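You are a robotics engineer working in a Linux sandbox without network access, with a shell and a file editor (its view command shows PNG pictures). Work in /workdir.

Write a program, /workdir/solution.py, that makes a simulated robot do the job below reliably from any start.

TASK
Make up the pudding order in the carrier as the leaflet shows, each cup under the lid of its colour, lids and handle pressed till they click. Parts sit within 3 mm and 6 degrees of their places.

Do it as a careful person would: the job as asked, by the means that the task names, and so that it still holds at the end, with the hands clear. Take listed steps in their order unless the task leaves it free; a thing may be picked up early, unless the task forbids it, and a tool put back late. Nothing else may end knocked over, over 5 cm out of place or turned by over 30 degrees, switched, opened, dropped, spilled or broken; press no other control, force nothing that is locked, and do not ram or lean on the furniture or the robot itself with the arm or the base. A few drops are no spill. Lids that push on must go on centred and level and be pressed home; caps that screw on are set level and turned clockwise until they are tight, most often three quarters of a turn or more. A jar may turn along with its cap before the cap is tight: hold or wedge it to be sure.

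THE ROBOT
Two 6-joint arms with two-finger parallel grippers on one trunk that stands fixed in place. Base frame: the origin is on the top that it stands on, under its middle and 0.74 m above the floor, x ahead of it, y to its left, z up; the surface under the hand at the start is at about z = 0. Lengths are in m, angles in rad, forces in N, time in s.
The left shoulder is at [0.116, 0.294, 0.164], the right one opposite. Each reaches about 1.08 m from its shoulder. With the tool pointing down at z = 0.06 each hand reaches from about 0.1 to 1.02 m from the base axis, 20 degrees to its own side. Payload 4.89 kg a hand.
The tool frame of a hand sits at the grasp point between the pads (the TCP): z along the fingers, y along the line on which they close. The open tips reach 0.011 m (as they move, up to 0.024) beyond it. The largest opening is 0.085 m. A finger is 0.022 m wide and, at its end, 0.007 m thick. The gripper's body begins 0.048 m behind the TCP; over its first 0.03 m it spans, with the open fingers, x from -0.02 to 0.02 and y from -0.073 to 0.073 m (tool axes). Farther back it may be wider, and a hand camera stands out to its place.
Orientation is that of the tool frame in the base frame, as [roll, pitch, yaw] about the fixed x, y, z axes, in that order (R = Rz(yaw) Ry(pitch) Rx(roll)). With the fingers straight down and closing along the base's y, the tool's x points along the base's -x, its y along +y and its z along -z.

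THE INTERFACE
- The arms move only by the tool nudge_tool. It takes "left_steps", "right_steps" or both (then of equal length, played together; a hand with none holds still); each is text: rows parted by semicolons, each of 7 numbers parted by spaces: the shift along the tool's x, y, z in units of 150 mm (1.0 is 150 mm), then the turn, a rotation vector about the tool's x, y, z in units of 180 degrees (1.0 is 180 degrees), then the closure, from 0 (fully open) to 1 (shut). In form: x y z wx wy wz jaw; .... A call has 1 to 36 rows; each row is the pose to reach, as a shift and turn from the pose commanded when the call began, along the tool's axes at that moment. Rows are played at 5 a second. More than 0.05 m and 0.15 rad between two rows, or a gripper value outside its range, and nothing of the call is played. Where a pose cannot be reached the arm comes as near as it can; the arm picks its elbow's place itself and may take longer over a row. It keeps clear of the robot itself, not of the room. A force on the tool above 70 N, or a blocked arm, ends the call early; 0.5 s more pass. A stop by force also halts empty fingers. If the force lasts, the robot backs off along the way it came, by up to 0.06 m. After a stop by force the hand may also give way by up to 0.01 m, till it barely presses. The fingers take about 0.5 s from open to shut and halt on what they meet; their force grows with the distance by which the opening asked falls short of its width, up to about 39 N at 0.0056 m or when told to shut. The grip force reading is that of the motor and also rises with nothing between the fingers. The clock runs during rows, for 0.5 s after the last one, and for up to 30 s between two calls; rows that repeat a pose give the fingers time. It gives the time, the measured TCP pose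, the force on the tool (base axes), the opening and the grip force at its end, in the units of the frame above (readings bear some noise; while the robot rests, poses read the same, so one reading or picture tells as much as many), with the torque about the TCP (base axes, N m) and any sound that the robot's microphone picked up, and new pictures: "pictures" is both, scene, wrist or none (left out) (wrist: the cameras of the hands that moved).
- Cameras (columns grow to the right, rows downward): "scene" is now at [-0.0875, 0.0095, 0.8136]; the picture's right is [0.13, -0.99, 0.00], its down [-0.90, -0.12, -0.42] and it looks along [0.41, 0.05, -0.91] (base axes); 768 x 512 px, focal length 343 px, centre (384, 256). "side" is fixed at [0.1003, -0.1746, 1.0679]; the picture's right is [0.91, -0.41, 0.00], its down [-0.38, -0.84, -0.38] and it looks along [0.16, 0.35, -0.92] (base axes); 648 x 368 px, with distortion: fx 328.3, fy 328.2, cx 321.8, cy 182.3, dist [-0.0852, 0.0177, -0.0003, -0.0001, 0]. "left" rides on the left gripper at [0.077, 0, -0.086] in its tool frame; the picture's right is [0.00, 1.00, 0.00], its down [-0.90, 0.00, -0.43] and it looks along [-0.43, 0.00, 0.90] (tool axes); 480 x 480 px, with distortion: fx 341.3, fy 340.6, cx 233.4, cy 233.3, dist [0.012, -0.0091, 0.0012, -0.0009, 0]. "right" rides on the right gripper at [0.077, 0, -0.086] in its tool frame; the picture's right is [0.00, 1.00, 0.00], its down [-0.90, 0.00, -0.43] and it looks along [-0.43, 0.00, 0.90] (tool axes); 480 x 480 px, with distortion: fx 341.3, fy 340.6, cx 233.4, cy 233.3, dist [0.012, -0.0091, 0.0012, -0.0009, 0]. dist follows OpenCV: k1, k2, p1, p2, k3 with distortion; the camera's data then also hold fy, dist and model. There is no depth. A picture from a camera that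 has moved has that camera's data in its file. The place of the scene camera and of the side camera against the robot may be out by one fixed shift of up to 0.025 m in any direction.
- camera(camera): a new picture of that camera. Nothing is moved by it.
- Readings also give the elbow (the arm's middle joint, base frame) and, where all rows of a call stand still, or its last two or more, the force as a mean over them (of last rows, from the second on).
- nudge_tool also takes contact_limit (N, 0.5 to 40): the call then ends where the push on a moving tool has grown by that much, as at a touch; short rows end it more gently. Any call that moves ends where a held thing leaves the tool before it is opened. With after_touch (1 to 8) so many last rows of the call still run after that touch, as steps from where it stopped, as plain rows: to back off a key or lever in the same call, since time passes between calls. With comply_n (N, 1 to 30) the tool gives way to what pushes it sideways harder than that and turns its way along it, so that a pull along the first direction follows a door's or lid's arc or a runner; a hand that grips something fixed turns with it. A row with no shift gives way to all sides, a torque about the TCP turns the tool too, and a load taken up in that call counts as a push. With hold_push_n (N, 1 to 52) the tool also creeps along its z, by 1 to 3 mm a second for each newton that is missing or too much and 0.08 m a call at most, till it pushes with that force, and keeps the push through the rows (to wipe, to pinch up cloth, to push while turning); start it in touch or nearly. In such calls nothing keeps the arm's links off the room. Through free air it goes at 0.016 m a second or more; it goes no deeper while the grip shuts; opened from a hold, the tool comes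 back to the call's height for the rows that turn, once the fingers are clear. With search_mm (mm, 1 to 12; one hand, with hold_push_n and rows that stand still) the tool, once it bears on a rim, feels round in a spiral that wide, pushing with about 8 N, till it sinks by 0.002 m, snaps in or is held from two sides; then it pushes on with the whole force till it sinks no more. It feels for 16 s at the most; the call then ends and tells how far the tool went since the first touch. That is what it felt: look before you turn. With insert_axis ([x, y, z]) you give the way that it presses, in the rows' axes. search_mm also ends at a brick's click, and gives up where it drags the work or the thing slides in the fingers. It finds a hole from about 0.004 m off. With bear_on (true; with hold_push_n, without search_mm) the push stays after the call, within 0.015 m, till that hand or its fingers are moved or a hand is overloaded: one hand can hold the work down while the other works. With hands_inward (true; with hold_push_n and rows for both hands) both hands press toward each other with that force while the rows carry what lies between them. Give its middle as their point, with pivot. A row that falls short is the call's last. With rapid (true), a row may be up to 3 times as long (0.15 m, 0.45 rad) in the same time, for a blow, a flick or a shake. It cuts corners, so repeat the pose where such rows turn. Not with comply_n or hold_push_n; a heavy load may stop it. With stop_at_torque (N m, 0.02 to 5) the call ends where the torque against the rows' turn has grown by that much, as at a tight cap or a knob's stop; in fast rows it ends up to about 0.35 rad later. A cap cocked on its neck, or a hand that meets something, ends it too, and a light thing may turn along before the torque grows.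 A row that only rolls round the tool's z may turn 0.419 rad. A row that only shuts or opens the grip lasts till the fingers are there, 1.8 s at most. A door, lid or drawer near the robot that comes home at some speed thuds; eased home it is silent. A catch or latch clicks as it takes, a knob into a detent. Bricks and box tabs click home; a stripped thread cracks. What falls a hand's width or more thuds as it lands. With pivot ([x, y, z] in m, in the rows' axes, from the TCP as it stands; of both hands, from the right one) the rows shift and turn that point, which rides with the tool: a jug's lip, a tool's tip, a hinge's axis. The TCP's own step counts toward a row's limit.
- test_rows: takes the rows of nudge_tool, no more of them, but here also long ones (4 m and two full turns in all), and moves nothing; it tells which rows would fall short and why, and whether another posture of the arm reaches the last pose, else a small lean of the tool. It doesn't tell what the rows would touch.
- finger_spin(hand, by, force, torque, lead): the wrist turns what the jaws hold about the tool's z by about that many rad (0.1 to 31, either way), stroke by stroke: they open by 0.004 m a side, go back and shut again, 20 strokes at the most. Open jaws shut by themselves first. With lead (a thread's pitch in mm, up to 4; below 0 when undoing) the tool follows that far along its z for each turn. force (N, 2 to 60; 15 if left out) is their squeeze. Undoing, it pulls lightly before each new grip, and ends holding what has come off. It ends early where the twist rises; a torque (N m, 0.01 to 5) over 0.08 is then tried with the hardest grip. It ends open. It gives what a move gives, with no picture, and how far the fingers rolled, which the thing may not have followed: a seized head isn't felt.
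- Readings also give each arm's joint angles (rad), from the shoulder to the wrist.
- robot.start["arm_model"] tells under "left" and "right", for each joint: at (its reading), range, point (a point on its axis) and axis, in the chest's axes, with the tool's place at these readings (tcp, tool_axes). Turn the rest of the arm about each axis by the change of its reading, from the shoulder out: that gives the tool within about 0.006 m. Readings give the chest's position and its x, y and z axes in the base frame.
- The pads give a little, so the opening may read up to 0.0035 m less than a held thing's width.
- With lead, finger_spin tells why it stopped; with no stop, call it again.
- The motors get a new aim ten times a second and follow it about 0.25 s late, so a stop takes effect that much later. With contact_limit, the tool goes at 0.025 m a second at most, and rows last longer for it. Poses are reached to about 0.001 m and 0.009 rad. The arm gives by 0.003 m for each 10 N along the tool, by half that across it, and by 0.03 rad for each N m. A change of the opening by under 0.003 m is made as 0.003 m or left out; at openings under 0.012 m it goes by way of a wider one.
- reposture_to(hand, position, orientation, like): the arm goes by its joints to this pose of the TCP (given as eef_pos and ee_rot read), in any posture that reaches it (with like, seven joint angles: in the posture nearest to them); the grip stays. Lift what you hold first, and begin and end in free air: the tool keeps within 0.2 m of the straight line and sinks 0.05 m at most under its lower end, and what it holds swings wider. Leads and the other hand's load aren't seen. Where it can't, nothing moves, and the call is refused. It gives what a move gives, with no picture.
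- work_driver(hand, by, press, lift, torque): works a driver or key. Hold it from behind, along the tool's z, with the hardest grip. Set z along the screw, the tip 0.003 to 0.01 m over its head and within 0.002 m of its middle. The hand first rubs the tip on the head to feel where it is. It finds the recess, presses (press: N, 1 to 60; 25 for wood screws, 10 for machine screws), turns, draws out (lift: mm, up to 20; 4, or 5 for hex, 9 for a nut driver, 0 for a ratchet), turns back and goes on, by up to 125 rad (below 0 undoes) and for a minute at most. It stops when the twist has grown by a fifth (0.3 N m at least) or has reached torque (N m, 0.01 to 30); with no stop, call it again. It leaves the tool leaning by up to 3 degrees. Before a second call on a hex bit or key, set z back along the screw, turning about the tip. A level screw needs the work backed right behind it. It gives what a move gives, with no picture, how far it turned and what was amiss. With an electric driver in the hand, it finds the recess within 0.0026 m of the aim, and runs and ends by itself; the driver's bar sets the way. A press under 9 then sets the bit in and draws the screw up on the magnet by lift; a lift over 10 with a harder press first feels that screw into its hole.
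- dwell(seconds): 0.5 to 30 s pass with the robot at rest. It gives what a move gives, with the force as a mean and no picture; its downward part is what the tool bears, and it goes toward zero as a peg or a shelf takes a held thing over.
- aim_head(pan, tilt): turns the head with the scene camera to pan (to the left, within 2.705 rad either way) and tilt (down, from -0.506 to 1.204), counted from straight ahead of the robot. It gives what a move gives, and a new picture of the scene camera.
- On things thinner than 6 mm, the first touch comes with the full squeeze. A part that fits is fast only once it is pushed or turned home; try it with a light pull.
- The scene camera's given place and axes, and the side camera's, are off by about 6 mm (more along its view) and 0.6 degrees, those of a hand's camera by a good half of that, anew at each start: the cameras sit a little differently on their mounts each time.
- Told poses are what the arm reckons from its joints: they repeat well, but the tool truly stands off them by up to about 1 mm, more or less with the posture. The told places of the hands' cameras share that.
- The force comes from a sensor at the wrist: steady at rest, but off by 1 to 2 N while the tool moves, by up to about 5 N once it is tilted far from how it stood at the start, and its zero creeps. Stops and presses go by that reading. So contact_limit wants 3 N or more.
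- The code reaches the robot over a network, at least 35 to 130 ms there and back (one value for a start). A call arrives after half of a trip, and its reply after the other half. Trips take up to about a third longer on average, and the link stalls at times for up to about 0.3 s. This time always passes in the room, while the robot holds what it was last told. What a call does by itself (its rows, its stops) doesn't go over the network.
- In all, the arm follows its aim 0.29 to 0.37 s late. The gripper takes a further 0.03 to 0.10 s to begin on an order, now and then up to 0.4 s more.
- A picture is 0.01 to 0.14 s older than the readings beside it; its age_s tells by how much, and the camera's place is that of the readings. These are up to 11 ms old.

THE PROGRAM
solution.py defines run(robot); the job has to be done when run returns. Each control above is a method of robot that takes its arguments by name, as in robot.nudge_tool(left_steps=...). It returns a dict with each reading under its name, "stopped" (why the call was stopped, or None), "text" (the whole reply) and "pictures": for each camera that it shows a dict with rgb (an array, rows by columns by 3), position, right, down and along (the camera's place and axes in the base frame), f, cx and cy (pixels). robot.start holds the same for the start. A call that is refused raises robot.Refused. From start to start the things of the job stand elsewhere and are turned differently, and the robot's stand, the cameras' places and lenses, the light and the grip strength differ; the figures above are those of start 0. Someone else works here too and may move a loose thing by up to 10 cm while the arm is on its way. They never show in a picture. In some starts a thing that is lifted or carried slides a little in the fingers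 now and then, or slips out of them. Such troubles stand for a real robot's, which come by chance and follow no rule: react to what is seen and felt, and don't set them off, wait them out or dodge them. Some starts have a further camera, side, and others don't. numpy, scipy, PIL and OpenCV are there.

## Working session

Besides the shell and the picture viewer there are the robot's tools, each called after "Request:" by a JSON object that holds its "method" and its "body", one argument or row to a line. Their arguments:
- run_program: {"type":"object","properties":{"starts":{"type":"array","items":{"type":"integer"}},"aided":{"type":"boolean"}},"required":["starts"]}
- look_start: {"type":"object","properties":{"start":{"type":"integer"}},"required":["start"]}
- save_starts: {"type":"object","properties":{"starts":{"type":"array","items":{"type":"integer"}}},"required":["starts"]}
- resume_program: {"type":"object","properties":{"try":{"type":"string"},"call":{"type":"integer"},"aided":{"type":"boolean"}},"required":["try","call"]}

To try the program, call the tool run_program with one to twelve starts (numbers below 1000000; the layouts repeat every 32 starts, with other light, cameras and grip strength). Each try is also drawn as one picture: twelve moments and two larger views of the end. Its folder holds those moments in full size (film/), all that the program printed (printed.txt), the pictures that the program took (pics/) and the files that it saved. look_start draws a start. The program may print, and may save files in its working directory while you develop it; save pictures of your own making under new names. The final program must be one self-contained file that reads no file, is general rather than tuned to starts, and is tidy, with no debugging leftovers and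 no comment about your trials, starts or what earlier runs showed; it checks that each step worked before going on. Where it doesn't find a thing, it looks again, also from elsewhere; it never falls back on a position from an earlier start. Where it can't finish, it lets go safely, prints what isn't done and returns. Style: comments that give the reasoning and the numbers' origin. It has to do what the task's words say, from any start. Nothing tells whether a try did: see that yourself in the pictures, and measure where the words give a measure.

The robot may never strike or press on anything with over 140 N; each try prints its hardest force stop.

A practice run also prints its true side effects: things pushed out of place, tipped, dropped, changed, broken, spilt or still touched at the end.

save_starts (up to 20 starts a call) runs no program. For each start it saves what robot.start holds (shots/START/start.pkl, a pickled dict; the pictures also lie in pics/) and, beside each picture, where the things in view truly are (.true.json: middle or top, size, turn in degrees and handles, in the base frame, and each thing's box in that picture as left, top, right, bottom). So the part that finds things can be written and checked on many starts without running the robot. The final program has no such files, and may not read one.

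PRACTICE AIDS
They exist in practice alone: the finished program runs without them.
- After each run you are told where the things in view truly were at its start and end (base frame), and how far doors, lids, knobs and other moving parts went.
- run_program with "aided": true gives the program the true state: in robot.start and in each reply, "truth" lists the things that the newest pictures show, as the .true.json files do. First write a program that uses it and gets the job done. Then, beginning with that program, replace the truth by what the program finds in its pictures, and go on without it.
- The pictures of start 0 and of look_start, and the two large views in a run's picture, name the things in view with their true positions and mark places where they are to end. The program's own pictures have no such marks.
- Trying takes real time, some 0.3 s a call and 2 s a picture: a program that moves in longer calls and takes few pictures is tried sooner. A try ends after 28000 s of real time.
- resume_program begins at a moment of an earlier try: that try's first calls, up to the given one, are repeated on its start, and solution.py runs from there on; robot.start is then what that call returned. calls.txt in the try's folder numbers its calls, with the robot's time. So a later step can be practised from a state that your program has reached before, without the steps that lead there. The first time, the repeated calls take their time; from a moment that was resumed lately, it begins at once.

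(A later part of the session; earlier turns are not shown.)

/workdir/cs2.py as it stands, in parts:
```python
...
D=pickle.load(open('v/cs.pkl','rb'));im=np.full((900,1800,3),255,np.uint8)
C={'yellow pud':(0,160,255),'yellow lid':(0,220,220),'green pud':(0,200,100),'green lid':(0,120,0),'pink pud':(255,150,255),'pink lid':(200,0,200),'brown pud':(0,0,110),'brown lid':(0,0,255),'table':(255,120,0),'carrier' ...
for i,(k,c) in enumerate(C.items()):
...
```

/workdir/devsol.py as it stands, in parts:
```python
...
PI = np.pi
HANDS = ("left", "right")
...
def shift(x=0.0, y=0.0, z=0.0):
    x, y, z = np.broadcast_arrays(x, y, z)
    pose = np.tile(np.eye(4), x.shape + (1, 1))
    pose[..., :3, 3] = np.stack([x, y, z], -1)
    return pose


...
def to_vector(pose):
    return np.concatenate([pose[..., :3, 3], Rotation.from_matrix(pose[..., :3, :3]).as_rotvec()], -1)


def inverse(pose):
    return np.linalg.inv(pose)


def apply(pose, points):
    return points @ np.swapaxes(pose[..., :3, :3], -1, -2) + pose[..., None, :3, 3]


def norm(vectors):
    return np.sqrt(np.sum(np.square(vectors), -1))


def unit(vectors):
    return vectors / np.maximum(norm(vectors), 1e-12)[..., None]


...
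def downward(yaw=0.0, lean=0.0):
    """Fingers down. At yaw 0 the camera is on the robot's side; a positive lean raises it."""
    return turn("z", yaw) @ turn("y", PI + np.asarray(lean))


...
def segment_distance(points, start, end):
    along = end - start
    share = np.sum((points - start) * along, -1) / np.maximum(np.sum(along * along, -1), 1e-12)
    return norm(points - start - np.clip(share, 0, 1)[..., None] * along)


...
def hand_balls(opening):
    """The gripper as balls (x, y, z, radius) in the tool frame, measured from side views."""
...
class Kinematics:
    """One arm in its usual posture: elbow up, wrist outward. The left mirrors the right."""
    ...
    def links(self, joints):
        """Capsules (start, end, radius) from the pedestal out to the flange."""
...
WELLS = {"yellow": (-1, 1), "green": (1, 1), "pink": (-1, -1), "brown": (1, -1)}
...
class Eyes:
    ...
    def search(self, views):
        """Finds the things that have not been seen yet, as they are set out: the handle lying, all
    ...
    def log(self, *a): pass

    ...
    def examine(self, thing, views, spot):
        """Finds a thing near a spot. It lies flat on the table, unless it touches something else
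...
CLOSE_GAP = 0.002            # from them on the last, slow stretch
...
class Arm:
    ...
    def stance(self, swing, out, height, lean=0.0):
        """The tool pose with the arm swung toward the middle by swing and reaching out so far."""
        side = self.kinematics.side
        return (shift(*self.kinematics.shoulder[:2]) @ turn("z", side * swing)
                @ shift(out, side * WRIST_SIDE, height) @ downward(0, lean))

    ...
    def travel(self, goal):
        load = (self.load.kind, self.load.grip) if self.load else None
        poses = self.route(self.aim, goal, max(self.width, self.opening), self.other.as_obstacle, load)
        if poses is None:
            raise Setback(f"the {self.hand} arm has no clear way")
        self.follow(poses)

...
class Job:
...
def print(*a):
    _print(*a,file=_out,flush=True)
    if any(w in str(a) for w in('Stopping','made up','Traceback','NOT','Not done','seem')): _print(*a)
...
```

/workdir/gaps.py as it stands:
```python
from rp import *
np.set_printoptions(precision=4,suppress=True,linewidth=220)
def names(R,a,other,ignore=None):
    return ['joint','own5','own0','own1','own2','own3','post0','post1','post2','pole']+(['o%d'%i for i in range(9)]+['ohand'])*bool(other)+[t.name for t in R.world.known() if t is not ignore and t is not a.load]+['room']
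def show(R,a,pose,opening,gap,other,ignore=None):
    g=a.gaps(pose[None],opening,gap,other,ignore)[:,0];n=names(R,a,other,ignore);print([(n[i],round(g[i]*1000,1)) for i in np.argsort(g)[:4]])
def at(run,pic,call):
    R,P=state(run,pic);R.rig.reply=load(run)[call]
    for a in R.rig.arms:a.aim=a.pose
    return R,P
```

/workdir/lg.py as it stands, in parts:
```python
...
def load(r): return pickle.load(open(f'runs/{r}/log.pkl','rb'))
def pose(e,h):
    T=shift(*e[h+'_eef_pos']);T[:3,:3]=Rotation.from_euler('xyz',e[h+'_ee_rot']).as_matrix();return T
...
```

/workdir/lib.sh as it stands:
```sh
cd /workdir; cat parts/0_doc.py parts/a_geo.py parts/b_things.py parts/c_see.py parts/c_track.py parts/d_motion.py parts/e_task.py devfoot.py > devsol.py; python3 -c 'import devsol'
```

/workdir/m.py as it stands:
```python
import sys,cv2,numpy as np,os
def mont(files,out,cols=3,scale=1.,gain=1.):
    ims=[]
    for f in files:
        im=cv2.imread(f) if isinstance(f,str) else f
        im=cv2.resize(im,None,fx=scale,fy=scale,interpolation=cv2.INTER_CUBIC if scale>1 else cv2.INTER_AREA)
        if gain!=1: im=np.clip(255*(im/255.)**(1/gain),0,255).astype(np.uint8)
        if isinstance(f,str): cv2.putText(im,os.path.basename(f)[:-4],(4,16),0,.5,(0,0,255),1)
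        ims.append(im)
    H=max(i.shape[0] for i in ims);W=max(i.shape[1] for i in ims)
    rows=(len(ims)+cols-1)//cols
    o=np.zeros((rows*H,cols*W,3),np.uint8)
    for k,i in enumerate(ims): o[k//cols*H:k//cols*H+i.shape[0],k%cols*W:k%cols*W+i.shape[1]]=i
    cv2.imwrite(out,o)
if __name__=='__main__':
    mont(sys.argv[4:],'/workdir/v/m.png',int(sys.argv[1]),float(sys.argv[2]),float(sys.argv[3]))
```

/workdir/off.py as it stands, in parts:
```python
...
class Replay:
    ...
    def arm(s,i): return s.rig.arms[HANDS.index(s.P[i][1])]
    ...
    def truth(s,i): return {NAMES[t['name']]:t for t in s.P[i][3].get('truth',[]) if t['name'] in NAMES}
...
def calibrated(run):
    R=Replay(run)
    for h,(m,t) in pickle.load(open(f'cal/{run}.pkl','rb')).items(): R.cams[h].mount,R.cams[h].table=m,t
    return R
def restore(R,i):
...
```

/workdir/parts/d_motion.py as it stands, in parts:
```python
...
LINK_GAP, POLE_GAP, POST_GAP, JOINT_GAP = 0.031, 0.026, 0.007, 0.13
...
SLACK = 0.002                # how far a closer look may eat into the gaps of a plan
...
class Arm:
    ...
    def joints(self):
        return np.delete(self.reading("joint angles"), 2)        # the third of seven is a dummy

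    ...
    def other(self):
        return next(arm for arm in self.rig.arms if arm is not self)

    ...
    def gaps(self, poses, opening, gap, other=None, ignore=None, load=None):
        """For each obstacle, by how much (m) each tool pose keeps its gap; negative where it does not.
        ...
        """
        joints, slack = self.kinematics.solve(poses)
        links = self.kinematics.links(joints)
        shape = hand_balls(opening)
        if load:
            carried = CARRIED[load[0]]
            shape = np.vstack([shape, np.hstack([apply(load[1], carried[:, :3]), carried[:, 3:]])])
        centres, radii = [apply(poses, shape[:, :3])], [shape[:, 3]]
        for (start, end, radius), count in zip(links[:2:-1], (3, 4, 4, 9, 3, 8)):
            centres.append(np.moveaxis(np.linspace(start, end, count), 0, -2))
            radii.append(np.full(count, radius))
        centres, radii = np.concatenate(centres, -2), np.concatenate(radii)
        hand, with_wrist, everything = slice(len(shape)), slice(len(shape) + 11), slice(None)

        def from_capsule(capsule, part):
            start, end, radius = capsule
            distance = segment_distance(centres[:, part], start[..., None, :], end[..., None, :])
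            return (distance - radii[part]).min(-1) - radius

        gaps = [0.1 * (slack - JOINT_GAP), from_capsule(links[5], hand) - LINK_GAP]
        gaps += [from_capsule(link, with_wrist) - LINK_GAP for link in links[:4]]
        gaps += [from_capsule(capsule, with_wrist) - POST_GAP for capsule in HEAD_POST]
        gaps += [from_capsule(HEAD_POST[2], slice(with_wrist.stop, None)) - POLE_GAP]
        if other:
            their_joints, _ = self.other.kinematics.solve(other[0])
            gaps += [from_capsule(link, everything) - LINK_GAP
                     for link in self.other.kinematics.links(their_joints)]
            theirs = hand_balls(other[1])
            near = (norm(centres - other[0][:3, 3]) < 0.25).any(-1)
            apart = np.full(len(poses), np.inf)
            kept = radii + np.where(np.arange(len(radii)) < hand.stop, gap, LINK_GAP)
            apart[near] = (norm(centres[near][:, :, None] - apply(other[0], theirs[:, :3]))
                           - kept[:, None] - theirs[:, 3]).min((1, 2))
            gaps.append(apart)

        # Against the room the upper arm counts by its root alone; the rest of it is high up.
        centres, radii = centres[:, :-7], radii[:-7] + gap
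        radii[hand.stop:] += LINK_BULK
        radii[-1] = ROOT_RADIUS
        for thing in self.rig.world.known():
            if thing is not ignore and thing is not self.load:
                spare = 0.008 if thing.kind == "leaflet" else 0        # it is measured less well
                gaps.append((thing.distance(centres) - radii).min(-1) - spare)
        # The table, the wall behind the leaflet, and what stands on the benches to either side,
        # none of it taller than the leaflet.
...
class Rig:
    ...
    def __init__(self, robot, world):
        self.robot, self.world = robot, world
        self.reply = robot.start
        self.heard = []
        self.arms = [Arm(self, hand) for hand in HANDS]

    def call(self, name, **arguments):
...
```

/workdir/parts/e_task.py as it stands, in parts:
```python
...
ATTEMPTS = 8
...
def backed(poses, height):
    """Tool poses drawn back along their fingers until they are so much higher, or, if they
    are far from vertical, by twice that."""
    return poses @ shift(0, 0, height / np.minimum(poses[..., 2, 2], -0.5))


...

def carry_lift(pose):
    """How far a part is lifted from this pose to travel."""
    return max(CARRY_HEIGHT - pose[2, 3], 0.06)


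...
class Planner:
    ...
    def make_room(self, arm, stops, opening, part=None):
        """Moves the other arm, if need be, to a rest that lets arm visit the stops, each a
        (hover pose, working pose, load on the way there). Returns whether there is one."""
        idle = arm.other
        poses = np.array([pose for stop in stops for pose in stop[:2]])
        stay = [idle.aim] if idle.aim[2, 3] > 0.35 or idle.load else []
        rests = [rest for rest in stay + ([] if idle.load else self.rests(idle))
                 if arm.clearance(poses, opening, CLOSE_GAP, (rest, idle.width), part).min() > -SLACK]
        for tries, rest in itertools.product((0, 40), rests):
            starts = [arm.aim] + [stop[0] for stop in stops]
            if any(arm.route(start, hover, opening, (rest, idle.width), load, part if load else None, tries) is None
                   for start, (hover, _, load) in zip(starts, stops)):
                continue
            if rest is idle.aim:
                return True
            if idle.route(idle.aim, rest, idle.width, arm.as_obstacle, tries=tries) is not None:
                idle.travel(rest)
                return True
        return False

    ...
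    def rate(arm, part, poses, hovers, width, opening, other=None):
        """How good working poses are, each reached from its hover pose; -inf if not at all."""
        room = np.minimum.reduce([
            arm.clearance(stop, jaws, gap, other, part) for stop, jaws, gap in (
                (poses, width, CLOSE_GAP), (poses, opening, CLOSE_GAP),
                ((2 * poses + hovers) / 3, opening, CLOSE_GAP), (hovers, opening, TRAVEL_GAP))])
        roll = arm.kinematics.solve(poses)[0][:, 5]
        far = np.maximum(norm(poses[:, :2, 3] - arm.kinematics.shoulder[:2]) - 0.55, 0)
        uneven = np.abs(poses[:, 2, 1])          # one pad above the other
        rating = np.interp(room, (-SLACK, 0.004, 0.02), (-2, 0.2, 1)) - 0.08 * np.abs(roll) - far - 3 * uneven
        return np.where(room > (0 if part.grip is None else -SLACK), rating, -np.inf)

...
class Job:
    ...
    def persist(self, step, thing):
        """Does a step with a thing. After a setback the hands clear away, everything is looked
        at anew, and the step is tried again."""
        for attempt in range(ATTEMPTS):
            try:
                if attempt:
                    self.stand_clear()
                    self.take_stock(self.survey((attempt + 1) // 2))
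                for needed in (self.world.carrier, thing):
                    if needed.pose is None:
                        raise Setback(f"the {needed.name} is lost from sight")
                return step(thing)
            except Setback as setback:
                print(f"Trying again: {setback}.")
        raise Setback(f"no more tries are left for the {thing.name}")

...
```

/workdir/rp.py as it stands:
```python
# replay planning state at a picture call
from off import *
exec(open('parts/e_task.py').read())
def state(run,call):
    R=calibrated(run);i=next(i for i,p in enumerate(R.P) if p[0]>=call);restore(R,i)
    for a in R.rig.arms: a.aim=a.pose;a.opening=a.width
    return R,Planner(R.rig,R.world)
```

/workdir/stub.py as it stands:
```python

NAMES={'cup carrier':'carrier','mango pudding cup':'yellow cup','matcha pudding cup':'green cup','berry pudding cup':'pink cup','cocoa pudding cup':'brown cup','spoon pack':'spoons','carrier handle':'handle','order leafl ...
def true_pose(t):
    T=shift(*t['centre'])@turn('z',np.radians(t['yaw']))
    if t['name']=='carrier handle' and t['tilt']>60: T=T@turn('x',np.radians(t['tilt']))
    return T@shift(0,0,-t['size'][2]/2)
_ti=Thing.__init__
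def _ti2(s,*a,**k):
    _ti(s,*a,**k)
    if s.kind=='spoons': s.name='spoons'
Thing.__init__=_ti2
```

```bash
cd /workdir && cat > ped.py <<'E'
from lg import *
import glob
for r in sorted(glob.glob('runs/*/log.pkl')):
    r=r.split('/')[1]
    try: L=load(r)
    except Exception: continue
    if 'arm_model' not in L[0]: continue
    K={h:Kinematics(L[0],h) for h in HANDS};last=None
    for e in L:
        if 'left_eef_pos' not in e: continue
        ref=[v for k,v in e.items() if 'out of reach' in k]
        for h in HANDS:
            T=pose(e,h);b=hand_balls(min(e[h+'_gripper_width'],.085));c=apply(T,b[:,:3])
            for o in HANDS:
                l=K[o].links(np.delete(e[o+'_joint angles'],2))
                g=[segment_distance(c,s,t)-b[:,3]-rad for s,t,rad in l[:3]]
                m=[x.min() for x in g]
                if min(m)<.037 and (ref or last!=(h,round(min(m)*500))):
                    last=(h,round(min(m)*500));i=np.argmin(m);j=g[i].argmin();d=c[j]-K[o].shoulder
                    print(r[:13],e['call'][0],h[0],o[0],(np.array(m)*1000).round(1),'ball',j,'ang %.0f z %.0f'%(np.degrees(np.arctan2(d[1]*K[o].side,d[0])),c[j,2]*1000),'REF' if ref else '')
E
python3 ped.py | head -70
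```

```text
009_start2 172 l r [70.9 73.7 33.7] ball 40 ang 46 z 127 
009_start3 28 r l [30.6 41.9 54.4] ball 1 ang 26 z 50 
009_start3 30 r l [33.7 41.9 53.9] ball 1 ang 21 z 45 
010_start0 152 l r [59.4 53.4 32.6] ball 32 ang 73 z 168 
010_start0 153 l r [60.1 54.  33.7] ball 32 ang 72 z 169 
010_start0 156 l r [40.2 50.2 35.1] ball 35 ang 76 z 122 
010_start1 188 l l [34.8 48.7 46.8] ball 20 ang -3 z 79 
010_start1 190 l l [35.5 49.5 47.5] ball 20 ang 0 z 78 
010_start14 201 l r [40.5 34.8 40.2] ball 40 ang 17 z 148 
010_start15 13 r l [34.5 33.1 42.1] ball 40 ang -18 z 182 
010_start15 39 r l [105.5  68.9  22.9] ball 10 ang 61 z 197 REF
011_start32 224 l r [54.4 52.7 32.4] ball 33 ang 74 z 171 
011_start32 225 l r [55.5 53.4 34.2] ball 33 ang 73 z 173 
011_start32 227 l r [43.9 51.1 29.6] ball 35 ang 75 z 153 
011_start32 229 l r [43.  49.6 28.2] ball 35 ang 76 z 154 
011_start32 230 l r [44.3 51.  29.6] ball 35 ang 75 z 154 
011_start32 233 l r [59.5 54.1 36.3] ball 34 ang 73 z 187 
011_start33 250 l l [34.7 46.  31.2] ball 40 ang 6 z 221 
011_start37 55 r l [46.3 36.7 43.2] ball 42 ang 63 z 162 
011_start38 295 l r [30.9 38.1 51.6] ball 35 ang 32 z 106 
011_start38 296 l r [28.9 37.8 54.1] ball 35 ang 31 z 101 
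011_start39 50 r l [186.9 190.2  34. ] ball 15 ang 42 z 167 
011_start40 74 r l [163.6 166.5  33.4] ball 15 ang 24 z 168 
011_start40 77 r l [156.5 165.6  32.7] ball 16 ang 24 z 154 
011_start40 125 r l [35.2 42.8 44.5] ball 1 ang 22 z 48 
011_start45 254 r l [73.6 35.  43.2] ball 42 ang 42 z 191 
011_start45 255 r l [73.3 35.  43.3] ball 42 ang 42 z 191 
011_start47 74 r l [35.2 34.6 43.7] ball 40 ang -19 z 182 
011_start54 147 l r [124.9 114.2  31. ] ball 33 ang 40 z 172 
011_start54 149 l r [109.8 114.5  28.3] ball 35 ang 41 z 153 
011_start54 154 l r [104.8 113.4  36.1] ball 35 ang 40 z 122 
011_start54 156 l r [132.6 114.9  34. ] ball 34 ang 40 z 188 
011_start54 281 l r [57.2 37.6 29.9] ball 40 ang 21 z 161 
011_start54 285 l r [38.1 36.3 34. ] ball 40 ang 21 z 129 
011_start62 198 l r [39.8 35.  34.9] ball 42 ang 15 z 135 
012_start67 80 r l [34.9 39.1 40.1] ball 1 ang 28 z 47 
012_start67 81 r l [36.4 39.2 40.1] ball 1 ang 24 z 43 
012_start67 84 r l [158.6 151.2  34.1] ball 13 ang 72 z 180 
012_start67 86 r l [147.9 135.6  30.9] ball 15 ang 75 z 168 
012_start67 88 r l [148.6 138.1  32.2] ball 14 ang 74 z 149 
012_start67 89 r l [145.6 137.8  34.1] ball 42 ang 60 z 167 
012_start67 93 r l [159.4 148.3  30.7] ball 13 ang 74 z 183 
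012_start67 402 l r [85.8 33.3 38. ] ball 3 ang -5 z 196 
012_start67 475 r r [130.9  76.9  35.6] ball 3 ang -44 z 223 
012_start67 501 r r [90.2 33.8 48.9] ball 13 ang 2 z 232 
012_start67 599 r r [130.5  76.6  35.3] ball 3 ang -44 z 222 
012_start67 630 r r [85.7 34.6 37.7] ball 3 ang 13 z 196 
012_start67 729 r r [128.7  73.4  32.4] ball 3 ang -42 z 223 
012_start67 760 r r [86.2 35.7 38.9] ball 3 ang 13 z 196 
012_start67 857 r r [135.   82.7  34.4] ball 3 ang -54 z 222 
012_start67 999 r r [134.9  82.9  35.5] ball 3 ang -53 z 222 
012_start67 1001 r r [128.2  72.9  30.9] ball 3 ang -42 z 223 
012_start67 1142 r r [134.5  82.6  34.2] ball 3 ang -53 z 222 
012_start67 1144 r r [128.1  73.   31. ] ball 3 ang -42 z 222 
012_start67 1308 r r [130.9  76.9  35.9] ball 3 ang -44 z 223 
012_start68 40 r l [45.4 40.4 37. ] ball 15 ang 92 z 167 
013_start64 264 l r [50.5 43.6 30.1] ball 33 ang 70 z 172 
013_start64 265 l r [52.4 45.4 31.7] ball 33 ang 70 z 173 
013_start64 267 l r [39.3 45.4 26.8] ball 35 ang 74 z 153 
013_start64 269 l r [39.6 46.2 27.2] ball 35 ang 74 z 153 
013_start64 270 l r [34.8 45.3 34.7] ball 35 ang 74 z 122 
013_start64 271 l r [37.7 45.3 36.9] ball 35 ang 74 z 117 
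013_start64 272 l r [56.8 47.6 34. ] ball 34 ang 71 z 188 
013_start65 258 l l [35.8 46.7 32.6] ball 40 ang 6 z 220 
013_start69 43 r l [33.  39.4 45.6] ball 1 ang 82 z 48 
013_start69 44 r l [35.  39.5 45.5] ball 1 ang 78 z 43 
013_start71 38 r l [186.2 189.5  34.4] ball 15 ang 39 z 167 
013_start71 40 r l [186.7 189.8  36.2] ball 15 ang 37 z 167 
013_start73 115 r l [148.8 158.3  36.4] ball 16 ang 66 z 155 
013_start73 161 l r [161.8 170.   26.8] ball 42 ang 59 z 158 
```

```bash
cd /workdir && sh lib.sh && cp devsol.py solution.py && cat >> solution.py <<'E'

import re as _re
def _run(robot):
    job=Job(robot);L,R=job.rig.arms
    L.travel(L.stance(.7,.22,.7))
    base=L.kinematics.shoulder[:2]
    R.opening=.035
    R.travel(shift(.25,.25,.2)@downward(1.7))
    first=True
    for ang in (-.1,-.3,-.5,-.7,-.9):
      for yaw in (PI/2,0):
        out=[]
        for z in (.028,.035,.042,.05,.06):
            res=None
            P=lambda r:shift(*(base+r*np.array([np.cos(ang),np.sin(ang)])),z)@downward(ang+yaw+PI*(yaw==0))
            rs=np.arange(.19,.11,-.0025)
            poses=np.array([shift(0,0,.1)@P(.19),P(.19)]+[P(r) for r in rs])
            rows=to_vector(inverse(R.aim)@poses)
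            rep=robot.test_rows(right_steps=';'.join(' '.join(f'{v:.5f}' for v in (*r[:3]/.15,*r[3:]/PI,1-.035/.085)) for r in rows))
            if first: print(rep['text'][:900]);first=False
            m=_re.search(r'row (\d+): ([^;]*); short by ([\d.]+)',rep['text'])
            if m:
                k=int(m[1])-1;r=rs[max(k-2,0)]+float(m[3]);g=R.gaps(P(r)[None],.035,CLOSE_GAP,L.as_obstacle)[:,0]
                out.append((z,round(r*1000),m[2][-6:],(g[10:13]*1000).round().tolist(),round(g[9]*1000)))
            else: out.append((z,None))
        print(ang,round(yaw,1),out)
E
```

```text
(no output)
```

Request:
{"method": "run_program", "body": {
  "starts": [12],
  "aided": true
}}

```text
start 12: the program ran to its end; ended at 15 s after 52 calls; force stops 0; side effects: none; picture: runs/016_start12/film.png
truly, at the start (base frame, m): cup carrier middle [0.321, 0.02, 0.015], turned -85.0 degrees; mango pudding cup middle [0.145, 0.218, 0.03], turned 50.0 degrees; matcha pudding cup middle [0.39, 0.352, 0.03], turned -158.0 degrees; berry pudding cup middle [0.382, 0.194, 0.03], turned -9.0 degrees; cocoa pudding cup middle [0.377, 0.479, 0.03], turned -115.0 degrees; spoon pack middle [0.332, 0.284, 0.044], turned -99.0 degrees; yellow pudding lid middle [0.429, -0.28, 0.008], turned -63.0 degrees; green pudding lid middle [0.205, -0.155, 0.008], turned -16.0 degrees; pink pudding lid middle [0.138, -0.295, 0.008], turned -34.0 degrees; brown pudding lid middle [0.389, -0.164, 0.008], turned 70.0 degrees; carrier handle middle [0.254, -0.391, 0.011], turned 21.0 degrees; order leaflet middle [0.627, -0.011, 0.133], turned -92.0 degrees
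truly, at the end (base frame, m): cup carrier middle [0.321, 0.02, 0.015], turned -85.0 degrees; mango pudding cup middle [0.145, 0.218, 0.03], turned 50.0 degrees; matcha pudding cup middle [0.39, 0.352, 0.03], turned -158.0 degrees; berry pudding cup middle [0.382, 0.194, 0.03], turned -9.0 degrees; cocoa pudding cup middle [0.377, 0.479, 0.03], turned -115.0 degrees; spoon pack middle [0.332, 0.284, 0.044], turned -99.0 degrees; yellow pudding lid middle [0.429, -0.28, 0.008], turned -63.0 degrees; green pudding lid middle [0.205, -0.155, 0.008], turned -16.0 degrees; pink pudding lid middle [0.138, -0.295, 0.008], turned -34.0 degrees; brown pudding lid middle [0.389, -0.164, 0.008], turned 70.0 degrees; carrier handle middle [0.254, -0.391, 0.011], turned 21.0 degrees
```

```bash
cd /workdir && sed 's/np.float64//g' runs/016_start12/notes.txt
```

```text
right hand would fall short: row 18, 19, 20, 21, 22, 23, 24, 25, 26, 27, 28, 29, 30, 31, 32, 33, 34 (row 18: the arm would meet the robot's body; short by 0.005 m and 0.0 rad; no clear posture reaches the last pose from here)
-0.1 1.6 [(0.028, 157, 's body', [-11.0, -7.0, 32.0], -7), (0.035, 155, 's body', [-10.0, -9.0, 27.0], -8), (0.042, 152, 's body', [-10.0, -12.0, 22.0], -8), (0.05, 148, 's body', [-10.0, -16.0, 16.0], -10), (0.06, 145, 'er arm', [-9.0, -19.0, 11.0], -10)]
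-0.1 0 [(0.028, 133, 'er arm', [-20.0, -23.0, 7.0], -17), (0.035, 133, 'er arm', [-15.0, -23.0, 6.0], -16), (0.042, 133, 'er arm', [-11.0, -23.0, 5.0], -16), (0.05, 133, 'er arm', [-6.0, -23.0, 4.0], -15), (0.06, 133, 'er arm', [1.0, -23.0, 5.0], -14)]
-0.3 1.6 [(0.028, 151, 's body', [-16.0, -13.0, 21.0], -2), (0.035, 149, 's body', [-15.0, -15.0, 16.0], -2), (0.042, 146, 's body', [-15.0, -18.0, 12.0], -2), (0.05, 143, 's body', [-15.0, -21.0, 6.0], -3), (0.06, 145, 'er arm', [-8.0, -19.0, 6.0], -1)]
-0.3 0 [(0.028, 134, 'er arm', [-19.0, -22.0, 2.0], -9), (0.035, 134, 'er arm', [-15.0, -22.0, 1.0], -8), (0.042, 134, 'er arm', [-10.0, -22.0, 0.0], -7), (0.05, 134, 'er arm', [-5.0, -22.0, -0.0], -6), (0.06, 134, 'er arm', [2.0, -22.0, 0.0], -5)]
-0.5 1.6 [(0.028, 153, 's body', [-15.0, -11.0, 17.0], 6), (0.035, 150, 's body', [-14.0, -14.0, 12.0], 6), (0.042, 148, 's body', [-14.0, -16.0, 7.0], 7), (0.05, 145, 's body', [-13.0, -19.0, 2.0], 7), (0.06, 146, 'er arm', [-7.0, -18.0, 1.0], 9)]
-0.5 0 [(0.028, 135, 'er arm', [-18.0, -21.0, -3.0], -1), (0.035, 135, 'er arm', [-13.0, -21.0, -4.0], 0), (0.042, 135, 'er arm', [-9.0, -21.0, -5.0], 1), (0.05, 135, 'er arm', [-4.0, -21.0, -5.0], 3), (0.06, 135, 'er arm', [3.0, -21.0, -5.0], 4)]
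-0.7 1.6 [(0.028, 159, 's body', [-10.0, -5.0, 16.0], 16), (0.035, 156, 's body', [-9.0, -8.0, 11.0], 17), (0.042, 154, 's body', [-8.0, -10.0, 6.0], 17), (0.05, 150, 's body', [-8.0, -14.0, -0.0], 17), (0.06, 148, 'er arm', [-6.0, -16.0, -5.0], 18)]
-0.7 0 [(0.028, 136, 'er arm', [-17.0, -20.0, -8.0], 6), (0.035, 136, 'er arm', [-13.0, -20.0, -10.0], 8), (0.042, 136, 'er arm', [-8.0, -20.0, -11.0], 9), (0.05, 136, 'er arm', [-3.0, -20.0, -11.0], 11), (0.06, 136, 'er arm', [4.0, -20.0, -11.0], 13)]
-0.9 1.6 [(0.028, 160, 's body', [-8.0, -4.0, 10.0], 24), (0.035, 157, 's body', [-8.0, -7.0, 4.0], 24), (0.042, 155, 's body', [-7.0, -9.0, -0.0], 25), (0.05, 152, 's body', [-6.0, -12.0, -5.0], 26), (0.06, 149, 'er arm', [-5.0, -15.0, -11.0], 27)]
-0.9 0 [(0.028, 137, 'er arm', [-16.0, -19.0, -15.0], 13), (0.035, 137, 'er arm', [-12.0, -19.0, -16.0], 15), (0.042, 138, 'er arm', [-7.0, -18.0, -17.0], 17), (0.05, 138, 'er arm', [-2.0, -18.0, -17.0], 19), (0.06, 138, 'er arm', [5.0, -18.0, -17.0], 22)]
```

```bash
cd /workdir && cp devsol.py solution.py && cat >> solution.py <<'E'

import re as _re
def _run(robot):
    job=Job(robot);L,R=job.rig.arms
    L.travel(L.stance(.7,.22,.7))
    base=L.kinematics.shoulder[:2]
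    R.opening=.035
    R.travel(shift(.25,.25,.2)@downward(1.7))
    data=[]
    for ang in (-.3,-.6):
     for op in (.03,.07):
      for z,lean in ((.03,0),(.045,0),(.04,-.3),(.04,.3)):
        out=[]
        for yaw in np.arange(0,13)*PI/12:
            P=lambda r:shift(*(base+r*np.array([np.cos(ang),np.sin(ang)])),z)@downward(ang+yaw+PI*.0,lean)
            rs=np.arange(.22,.1,-.004)
            poses=np.array([shift(0,0,.1)@P(.22),P(.22)]+[P(r) for r in rs])
            rows=to_vector(inverse(R.aim)@poses)
            rep=robot.test_rows(right_steps=';'.join(' '.join(f'{v:.5f}' for v in (*r[:3]/.15,*r[3:]/PI,1-op/.085)) for r in rows))
            m=_re.search(r'row (\d+): ([^;]*); short by ([\d.]+)',rep['text'])
            if m:
                k=int(m[1])-1;r=rs[max(k-2,0)]+float(m[3]);g=R.gaps(P(r)[None],op,CLOSE_GAP,L.as_obstacle)[:,0]
                out.append('%d%s%+d'%(r*1000,m[2][-1],g[10:13].min()*1000));data.append((P(r),op,m[2],float(m[3])))
            else: out.append('-')
        print(ang,op,z,lean,*out)
    _pk.dump((data,L.joints,base),open('probe.pkl','wb'))
E
```

```text
(no output)
```

Request:
{"method": "run_program", "body": {
  "starts": [12],
  "aided": true
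}}

```text
start 12: the program ran to its end; ended at 28 s after 210 calls; force stops 0; side effects: none; picture: runs/017_start12/film.png
truly, at the start (base frame, m): cup carrier middle [0.321, 0.02, 0.015], turned -85.0 degrees; mango pudding cup middle [0.145, 0.218, 0.03], turned 50.0 degrees; matcha pudding cup middle [0.39, 0.352, 0.03], turned -158.0 degrees; berry pudding cup middle [0.382, 0.194, 0.03], turned -9.0 degrees; cocoa pudding cup middle [0.377, 0.479, 0.03], turned -115.0 degrees; spoon pack middle [0.332, 0.284, 0.044], turned -99.0 degrees; yellow pudding lid middle [0.429, -0.28, 0.008], turned -63.0 degrees; green pudding lid middle [0.205, -0.155, 0.008], turned -16.0 degrees; pink pudding lid middle [0.138, -0.295, 0.008], turned -34.0 degrees; brown pudding lid middle [0.389, -0.164, 0.008], turned 70.0 degrees; carrier handle middle [0.254, -0.391, 0.011], turned 21.0 degrees; order leaflet middle [0.627, -0.011, 0.133], turned -92.0 degrees
truly, at the end (base frame, m): cup carrier middle [0.321, 0.02, 0.015], turned -85.0 degrees; mango pudding cup middle [0.145, 0.218, 0.03], turned 50.0 degrees; matcha pudding cup middle [0.39, 0.352, 0.03], turned -158.0 degrees; berry pudding cup middle [0.382, 0.194, 0.03], turned -9.0 degrees; cocoa pudding cup middle [0.377, 0.479, 0.03], turned -115.0 degrees; spoon pack middle [0.332, 0.284, 0.044], turned -99.0 degrees; yellow pudding lid middle [0.429, -0.28, 0.008], turned -63.0 degrees; green pudding lid middle [0.205, -0.155, 0.008], turned -16.0 degrees; pink pudding lid middle [0.138, -0.295, 0.008], turned -34.0 degrees; brown pudding lid middle [0.389, -0.164, 0.008], turned 70.0 degrees; carrier handle middle [0.254, -0.391, 0.011], turned 21.0 degrees
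```

```bash
cd /workdir && sed 's/np.float64//g' runs/017_start12/notes.txt
```

```text
-0.3 0.03 0.03 0 175m-19 175m-13 161m-12 144y-7 150y-5 149y-14 150y-16 145y-18 144y-10 139y-5 132m-15 136m-16 133m-22
-0.3 0.03 0.045 0 177m-17 176m-12 163m-10 141m-10 145y-5 143y-16 145y-18 141y-18 137y-12 135y-5 133m-14 136m-16 134m-21
-0.3 0.03 0.04 -0.3 194m-29 191m-24 167m-24 150y-10 151y-15 145y-21 145y-15 139y-11 136y-4 129y-3 119y-11 108m-18 110m-14
-0.3 0.03 0.04 0.3 140m-21 142m-16 136m-15 133y-7 142y+0 145y-6 161y-1 177y+6 188y+17 192y+27 189y+17 177y-5 166m-20
-0.3 0.07 0.03 0 175m-19 175m-13 161m-12 144y-7 150y-9 149y-18 150y-20 145y-22 144y-15 139y-9 132m-15 136m-16 133m-22
-0.3 0.07 0.045 0 177m-17 176m-12 163m-10 141m-10 145y-13 143y-22 145y-23 141y-24 137y-21 135y-12 133m-14 136m-16 134m-21
-0.3 0.07 0.04 -0.3 194m-29 191m-24 167m-24 150y-11 151y-17 145y-25 145y-24 139y-23 136y-15 129y-14 119y-15 108m-16 110m-14
-0.3 0.07 0.04 0.3 140m-21 142m-16 136m-15 133y-10 142y-9 145y-17 161y-8 177y+5 188y+17 192y+27 189y+17 177y-5 166m-20
-0.6 0.03 0.03 0 177m-17 176m-12 163m-10 136m-21 137y-17 151y-12 155y-12 155y-9 154y-1 145y+0 134m-13 137m-15 135m-20
-0.6 0.03 0.045 0 178m-16 178m-10 165m-11 140m-22 135m-14 147y-12 150y-13 149y-10 149y-1 142y+1 134m-13 137m-15 135m-20
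-0.6 0.03 0.04 -0.3 195m-28 193m-22 168m-23 148m-15 150y-16 157y-10 153y-8 149y-2 144y+2 135y+2 123y-7 118y-8 112y-12
-0.6 0.03 0.04 0.3 142m-19 142m-16 139m-12 129m-13 130y-10 139y-11 148y-12 151y-15 157y-10 154y-6 156m-14 167m-14 168m-18
-0.6 0.07 0.03 0 177m-17 176m-12 163m-10 136m-21 137y-22 151y-16 155y-15 155y-12 154y-6 145y-3 134m-13 137m-15 135m-20
-0.6 0.07 0.045 0 178m-16 178m-10 165m-11 140m-22 135m-23 147y-19 150y-18 149y-17 149y-9 142y-5 134m-13 137m-15 135m-20
-0.6 0.07 0.04 -0.3 195m-28 193m-22 168m-23 148m-15 150y-18 157y-14 153y-16 149y-13 144y-7 135y-8 123y-11 118y-6 112y-12
-0.6 0.07 0.04 0.3 142m-19 142m-16 139m-12 129m-14 130y-21 139y-23 148y-21 151y-20 157y-11 154y-8 156m-14 167m-14 168m-18
```

```bash
cd /workdir && python3 - <<'E'
from gaps import *
data,lj,base=pickle.load(open('runs/017_start12/probe.pkl','rb'))
R,P=at('015_start137',315,318);a=R.rig.arms[1];Lp=R.rig.arms[0].stance(.7,.22,.7)
for t in R.world.things:t.pose=None
n=names(R,a,1);out={}
for T,op,why,s in data:
    if op>.05: continue
    g=a.gaps(T[None],.085,CLOSE_GAP,(Lp,.085))[:,0];g[-1]=1
    if why[-1]=='y': g[11:19]=1
    else: g[:11]=1
    out.setdefault((why[-5:],n[g.argmin()]),[]).append(round(g.min()*1000))
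for k,v in out.items(): print(k,sorted(v))
for run,pic,call,h,nm in (('015_start137',315,318,1,'spoons'),('015_start137',393,396,1,'spoons'),('015_start142',306,309,0,'handle')):
    R,P=at(run,pic,call);a=R.rig.arms[h];part=R.by[nm]
    show(R,a,a.aim,.085,CLOSE_GAP,a.other.as_obstacle,part)
E
```

```text
('r arm', 'o1') [-25, -24, -22, -21, -21, -20, -20, -20, -20, -20, -19, -19, -19, -18, -18, -17, -17, -17, -17, -16, -16, -16, -16, -16, -16, -15, -15, -15, -15, -14, -14, -14, -14, -13, -13, -13, -13, -13, -12, -11, -11, -11, -10]
(' body', 'o0') [-32, -30, -30, -30, -29, -29, -28, -28, -27, -27, -27, -26, -25, -25, -25, -25, -24, -23, -23, -23, -22, -22, -22, -21, -21, -20, -19, -19, -18, -18, -17, -16, -15, -15, -15, -14, -14, -13, -13, -13, -12, -11, -11, -11, -11, -8, -8, -7, -4, 1]
(' body', 'pole') [-23, -20, -19, -15, -12, -10]
('r arm', 'o2') [-22, -21, -16, -13, -12]
[('o0', np.float64(-11.1)), ('o2', np.float64(2.0)), ('o1', np.float64(6.6)), ('room', np.float64(27.8))]
[('o0', np.float64(-10.9)), ('o2', np.float64(0.6)), ('o1', np.float64(5.8)), ('pole', np.float64(27.9))]
[('o0', np.float64(-6.6)), ('o2', np.float64(7.7)), ('o1', np.float64(7.8)), ('pole', np.float64(13.0))]
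```

```bash
cd /workdir && python3 - <<'E'
def sub(f,a,b):
    s=open(f).read(); assert s.count(a)==1,(f,a,s.count(a)); open(f,'w').write(s.replace(a,b))
f='parts/d_motion.py'
sub(f,"zip(links[:2:-1], (3, 4, 4, 9, 3, 8))","zip(links[:1:-1], (3, 4, 4, 9, 3, 8, 4))")
sub(f,"centres, radii = centres[:, :-7], radii[:-7] + gap","centres, radii = centres[:, :-11], radii[:-11] + gap")
sub(f,"""        gaps = [0.1 * (slack - JOINT_GAP), from_capsule(links[5], hand) - LINK_GAP]
        gaps += [from_capsule(link, with_wrist) - LINK_GAP for link in links[:4]]
""","""        link_gap = LINK_GAP - self.rig.leeway
        gaps = [0.1 * (slack - JOINT_GAP), from_capsule(links[5], hand) - link_gap]
        gaps += [from_capsule(link, with_wrist) - link_gap for link in links[:4]]
""")
sub(f,"gaps += [from_capsule(link, everything) - LINK_GAP\n","gaps += [from_capsule(link, everything) - link_gap\n")
sub(f,"hand.stop, gap, LINK_GAP)","hand.stop, gap, link_gap)")
sub(f,"        self.heard = []\n","        self.heard = []\n        self.leeway = 0.0            # by how much plans may undercut LINK_GAP\n")
f='parts/e_task.py'
sub(f,"""        poses = np.array([pose for stop in stops for pose in stop[:2]])
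""","""        poses = np.concatenate([np.linspace(hover, pose, 4) for hover, pose, _ in stops])
""")
sub(f,"(rest, idle.width), part).min() > -SLACK]","(rest, idle.width), part).min() > least_room(arm)]")
sub(f,"np.where(room > (0 if part.grip is None else -SLACK), rating","np.where(room > least_room(arm), rating")
sub(f,'''def carry_lift(pose):''','''def least_room(arm):
    """The clearance that a plan needs. Once the part is held, its grip is as it is."""
    return -SLACK if arm.load else 0


def carry_lift(pose):''')
sub(f,'''        for attempt in range(ATTEMPTS):
            try:
''','''        for attempt in range(ATTEMPTS):
            # The controller often allows 12 mm more than the planner, and does no harm where it does not.
            self.rig.leeway = np.clip(0.004 * (attempt - 1), 0, 0.012)
            try:
''')
E
grep -n "class Rb" -A22 off.py | grep -n "Rig" ; cat fall.sh fuzz.sh; python3 - <<'E'
from gaps import *
for run,nm in (('015_start129','spoons'),('015_start135','pink cup'),('015_start142','green lid')):
    L=load(run);part=None
    for i,e in enumerate(L):
        if e['call'][1]=='camera' and not any(e['loads'].values()):
            h=e['call'][2]['camera'];b=e['belief'][nm][0]
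            if b is not None and not e['belief'][nm][2] and norm((pose(L[i-1],h)-b)[:3,3])<.2 and 'left_eef_pos' in L[i-1] and norm((pose(L[i-1],h)-b)[:2,3])<.05:
                R,P=at(run,i,i-1);a=R.rig.arms[HANDS.index(h)];print(run,i,h,a.other.joints[0],end=' ');show(R,a,backed(a.aim,-.09),a.width,CLOSE_GAP,a.other.as_obstacle,R.by[nm]);break
E
```

```text
6:15-        s.world=World();s.rig=Rig(Rb(s.L[0]),s.world);s.by={t.name:t for t in s.world.things}
cd /workdir; export OMP_NUM_THREADS=1; (timeout 570 python3 fake2.py $(seq 0 15) > /tmp/f1.txt 2>&1 &  timeout 570 python3 fake2.py $(seq 16 31) > /tmp/f2.txt 2>&1; wait); cat /tmp/f1.txt /tmp/f2.txt
cd /workdir; export OMP_NUM_THREADS=1; (timeout 3000 python3 fuzz.py $1 $2 2 > /tmp/z1.txt 2>&1 &  timeout 3000 python3 fuzz.py $(($1+1)) $2 2 > /tmp/z2.txt 2>&1; wait); cat /tmp/z1.txt /tmp/z2.txt | sort -n > /tmp/z.txt; awk '{k=$3" "$4" "$5;n[k]++;if($2!="ok")f[k]++} END{for(k in n)print k,n[k],"fail",f[k]+0}' /tmp/z.txt | sort; grep -v "ok.*\[\]$\|ok.*\['PARK [a-z ]*'\]$" /tmp/z.txt | cut -c1-200Traceback (most recent call last):
  File "<stdin>", line 7, in <module>
NameError: name 'pose' is not defined
```

```bash
cd /workdir && sed -i 's/return -SLACK if arm.load else 0/return -SLACK if arm.load or arm.other.load else 0/' parts/e_task.py && python3 - <<'E'
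from gaps import *
from lg import pose
for run,nm in (('015_start129','spoons'),('015_start135','pink cup'),('015_start142','green lid')):
    L=load(run);part=None
    for i,e in enumerate(L):
        if e['call'][1]=='camera' and not any(e['loads'].values()):
            h=e['call'][2]['camera'];b=e['belief'][nm][0]
            if b is not None and not e['belief'][nm][2] and 'left_eef_pos' in L[i-1] and norm((pose(L[i-1],h)-b)[:3,3])<.2 and norm((pose(L[i-1],h)-b)[:2,3])<.09:
                R,P=at(run,i,i-1);a=R.rig.arms[HANDS.index(h)];print(run,i,h,a.other.joints[0],end=' ');show(R,a,backed(a.aim,-.09),a.width,CLOSE_GAP,a.other.as_obstacle,R.by[nm]);break
E
time sh fall.sh | cut -c1-150
```

```text
015_start129 268 left -1.45 [('own0', np.float64(1.3)), ('joint', np.float64(7.9)), ('own2', np.float64(10.5)), ('own1', np.float64(15.4))]
015_start135 85 right -0.305 [('o2', np.float64(-1.3)), ('o3', np.float64(12.0)), ('pole', np.float64(32.5)), ('o0', np.float64(39.2))]
015_start142 151 right -0.295 [('post1', np.float64(6.3)), ('room', np.float64(10.2)), ('post0', np.float64(12.3)), ('post2', np.float64(45.0))]
0 cpu 11 ['LEAN spoons left 0.4']
1 cpu 11 ['LEAN brown cup left 0.4', 'LEAN spoons left 0.8']
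2 cpu 11 []
3 cpu 12 []
4 cpu 12 []
5 cpu 42 []
6 cpu 15 []
7 cpu 11 []
8 cpu 11 []
9 cpu 38 []
10 cpu 10 []
11 cpu 10 []
12 cpu 10 []
13 cpu 12 []
14 cpu 15 []
15 cpu 10 ['LEAN yellow cup right 0.4', 'LEAN green lid right 0.5']
16 cpu 11 []
17 cpu 11 []
18 cpu 11 []
19 cpu 10 []
20 cpu 11 []
21 cpu 12 []
22 cpu 10 ['LEAN handle right 0.6']
23 cpu 10 []
24 cpu 11 []
25 cpu 11 []
26 cpu 10 []
27 cpu 10 []
28 cpu 10 []
29 cpu 10 []
30 cpu 10 []
31 cpu 10 []
real	4m0.439s
user	6m46.529s
sys	0m0.426s
```

```bash
cd /workdir && cat ex.py; ls cal | tr '\n' ' '; sed -n 12,60p off.py
```

```text
# examine on logged close views: ex.py RUN NAME call_from call_to [VAR=..]
from off import *
def examine_case(R,name,idx,show=True,verbose=True):
    V=[restore(R,i) for i in idx];th=R.by[name];t=next((R.truth(i)[name] for i in idx if name in R.truth(i)),None)
    th.pose=None;th.grip=None;th.seated=False
    # the point the views look at
    A=np.zeros((3,3));b=np.zeros(3)
    for v,i in zip(V,idx):
        from lg import pose
        T=pose(R.P[i][4],R.P[i][1]);d=T[:3,:3]@CLEAR_SIGHT;o=apply(T,CAMERA_PLACE[None])[0];M=np.eye(3)-np.outer(d,d);A+=M;b+=M@o
    spot=np.linalg.solve(A,b);logs=[]
    R.eyes.log=lambda thing,c,p,*a: logs.append((c,p,*a))
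    t0=time.time();R.eyes.examine(th,V,spot);dt=time.time()-t0
    if verbose:
        for c,p,*a in logs: print('   c%.2f'%c,apply(p,th.middle[None])[0]*1000,'slant %.0f'%np.degrees(slant(p)),np.array(a))
    err=None if th.pose is None or t is None else norm(th.place-t['centre'])*1000
    print(R.run,name,[R.P[i][0] for i in idx],'spot',spot*1000,'truth',t and (t['centre'],t['tilt']),'got',None if th.pose is None else (th.place*1000,round(np.degrees(slant(th.pose)))),'err',err and round(err,1),'t%.0f'%dt)
    return [cv2.resize(draw(v,[th] if th.pose is not None else [],R.eyes.others(th),2,(np.array(t['centre']) if t else spot,110)),(400,400)) for v in V],err
if __name__=='__main__':
    R=calibrated(sys.argv[1]);a,b=int(sys.argv[3]),int(sys.argv[4])
    for x in sys.argv[5:]: exec(x)
    ims,_=examine_case(R,sys.argv[2],[i for i,p in enumerate(R.P) if a<=p[0]<=b])
    cv2.imwrite('v/m.png',np.hstack(ims))
011_start32.pkl 011_start33.pkl 011_start37.pkl 011_start38.pkl 011_start39.pkl 011_start40.pkl 011_start45.pkl 011_start47.pkl 011_start52.pkl 011_start54.pkl 011_start60.pkl 011_start62.pkl 012_start67.pkl 012_start68.pkl 013_start64.pkl 013_start65.pkl 013_start69.pkl 013_start71.pkl 013_start73.pkl 013_start76.pkl 013_start77.pkl 013_start78.pkl 013_start79.pkl 013_start84.pkl 013_start86.pkl 013_start94.pkl 014_start100.pkl 014_start101.pkl 014_start102.pkl 014_start105.pkl 014_start98.pkl 014_start99.pkl 015_start129.pkl 015_start135.pkl 015_start137.pkl 015_start142.pkl class Replay:
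    def __init__(s,run):
        s.run=run;s.P=[p for p in pictures(run) if p[1] in HANDS and p[0]>0];s.L=load(run)
        s.world=World();s.rig=Rig(Rb(s.L[0]),s.world);s.by={t.name:t for t in s.world.things}
        s.eyes=Eyes(s.rig,s.world) if 'Eyes' in globals() else None
        s.cams=s.eyes.cameras if s.eyes else {h:Camera() for h in HANDS}
    def arm(s,i): return s.rig.arms[HANDS.index(s.P[i][1])]
    def view(s,i):
        n,c,p,e,last=s.P[i];s.rig.reply=last
        v=View(s.cams[c],s.arm(i),dict(p,rgb=cv2.imread(p['file'])[:,:,::-1]));v.file=p['file'];v.i=i;return v
    def truth(s,i): return {NAMES[t['name']]:t for t in s.P[i][3].get('truth',[]) if t['name'] in NAMES}
def draw(v,things,known=(),scale=2,crop=None,gain=1.3):
    im=cv2.imread(v.file);im=np.uint8(255*(im/255.)**(1/gain));im=cv2.resize(im,None,fx=scale,fy=scale,interpolation=cv2.INTER_CUBIC)
    for t in things:
        p,n,k=v.outline(t.kind,t.pose,400 if t.kind=="carrier" else 120)
        if not len(p): continue
        ok=v.unhidden(p,v.cover([o for o in known if o is not t]))
        for u,o in zip((v.project(p)+.5)*scale-.5,ok):
            if abs(u).max()<5000: cv2.circle(im,tuple(np.int32(u*16)),12,(0,0,255) if o else (255,100,0),-1,cv2.LINE_AA,4)
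    if crop is not None:
        c=np.clip(v.project(crop[0][None])[0],crop[1],480-crop[1]);a=np.int32((c-crop[1])*scale);im=im[a[1]:a[1]+2*crop[1]*scale,a[0]:a[0]+2*crop[1]*scale].copy()
    cv2.putText(im,os.path.basename(v.file)[:-4],(4,16),0,.5,(0,255,255),1)
    return im
def calibrated(run):
    R=Replay(run)
    for h,(m,t) in pickle.load(open(f'cal/{run}.pkl','rb')).items(): R.cams[h].mount,R.cams[h].table=m,t
    return R
def restore(R,i):
    "the view and the beliefs just before picture i"
    from lg import pose
    v=R.view(i);e=R.P[i][3]
    for nm,(p,g,s) in e['belief'].items(): th=R.by[nm];th.pose,th.grip,th.seated=p,g,s
    for a in R.rig.arms:
        a.load=e['loads'][a.hand] and R.by[e['loads'][a.hand]]
        if a.load: a.firm_grip=a.load.grip;a.load.pose=a.pose@a.load.grip
    return v
```

```bash
cd /workdir && cat > ph.py <<'E'
from off import *
runs=[f[:-4] for f in sorted(os.listdir('cal')) if f[:3]>='013'][int(sys.argv[1])::2]
for run in runs:
    R=calibrated(run);groups=[];cur=[]
    for i,p in enumerate(R.P):
        e=p[3]
        if 'belief' not in e: continue
        b=e['belief'];c=b['carrier'][0]
        ok=not any(e['loads'].values()) and c is not None and b['yellow cup'][2] and not b['brown lid'][2]
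        if ok:
            pic=p[2];d=c[:3,3]-pic['position'];ok=norm(d)<.45 and unit(d)@pic['along']>.8
        key=tuple(v[2] for v in b.values())
        if ok:
            if cur and (cur[0][1]!=key): groups.append(cur);cur=[]
            cur.append((i,key))
    groups.append(cur)
    for g in [g for g in groups if len(g)>=3][:2]:
        idx=[i for i,_ in g][-3:];V=[restore(R,i) for i in idx]
        todo=[(R.world.lids[c],R.world.cups[c].place) for c in WELLS if R.world.cups[c].seated and not R.world.lids[c].seated]+[(R.world.handle,R.world.carrier.place),(R.world.spoons,R.world.carrier.place)]
        for th,spot in todo:
            keep=th.pose;t=R.truth(idx[-1]).get(th.name);th.pose=None;logs=[]
            R.eyes.log=lambda thing,c,p,*a: logs.append((c,*a))
            R.eyes.examine(th,V,spot)
            false=th.pose is not None and (t is None or norm(th.place-t['centre'])>.015)
            print(run,[R.P[i][0] for i in idx],th.name,'FALSE' if false else 'true' if th.pose is not None else '-',None if th.pose is None else ((th.place-spot)*1000).round(),np.array(max(logs,key=lambda l:l[1])) if logs else '',flush=True)
            th.pose=keep
E
export OMP_NUM_THREADS=1; (timeout 560 python3 ph.py 0 > /tmp/p0.txt 2>&1 & timeout 560 python3 ph.py 1 > /tmp/p1.txt 2>&1; wait); cat /tmp/p0.txt /tmp/p1.txt | wc -l;  grep -c " - " /tmp/p0.txt /tmp/p1.txt; grep -hv " - " /tmp/p0.txt /tmp/p1.txt | cut -c1-160
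```

```text
32
/tmp/p0.txt:11
/tmp/p1.txt:8
013_start79 [252, 281, 284] green lid FALSE [-21. -15.  54.] [ 0.6   0.51 15.34  0.  ]
013_start79 [252, 281, 284] handle FALSE [ 38. -49.  52.] [0.37 0.49 8.1  0.  ]
013_start79 [252, 281, 284] spoons FALSE [ 56. -51.  52.] [ 0.57  0.56 17.05  0.  ]
014_start100 [162, 164, 167] yellow lid FALSE [11.  9.  8.] [ 0.63  0.45 11.77  0.  ]
014_start100 [162, 164, 167] green lid FALSE [ 1. -2. 47.] [ 0.46  0.56 10.76  0.  ]
014_start102 [359, 364, 393] brown lid FALSE [ 0. -9. 56.] [ 0.54  0.58 28.33  0.  ]
013_start94 [100, 102, 105] yellow lid FALSE [ 3.  5. 17.] [ 0.58  0.55 28.03  0.  ]
013_start94 [100, 102, 105] green lid FALSE [ 6. 24. 48.] [ 0.5   0.42 17.72  0.  ]
013_start94 [189, 223, 227] yellow lid FALSE [ 4.  6. 33.] [ 0.65  0.61 47.09  0.  ]
013_start94 [189, 223, 227] pink lid FALSE [28.  4. 54.] [0.38 0.47 7.98 0.  ]
013_start94 [189, 223, 227] brown lid FALSE [ 5. -1. 52.] [ 0.57  0.67 20.48  0.  ]
014_start99 [229, 233, 235] green lid true [ 10. -96.  45.] [  0.91   0.85 164.53   0.  ]
014_start99 [229, 233, 235] pink lid FALSE [-8. -2. 16.] [ 0.61  0.44 20.98  0.  ]
```

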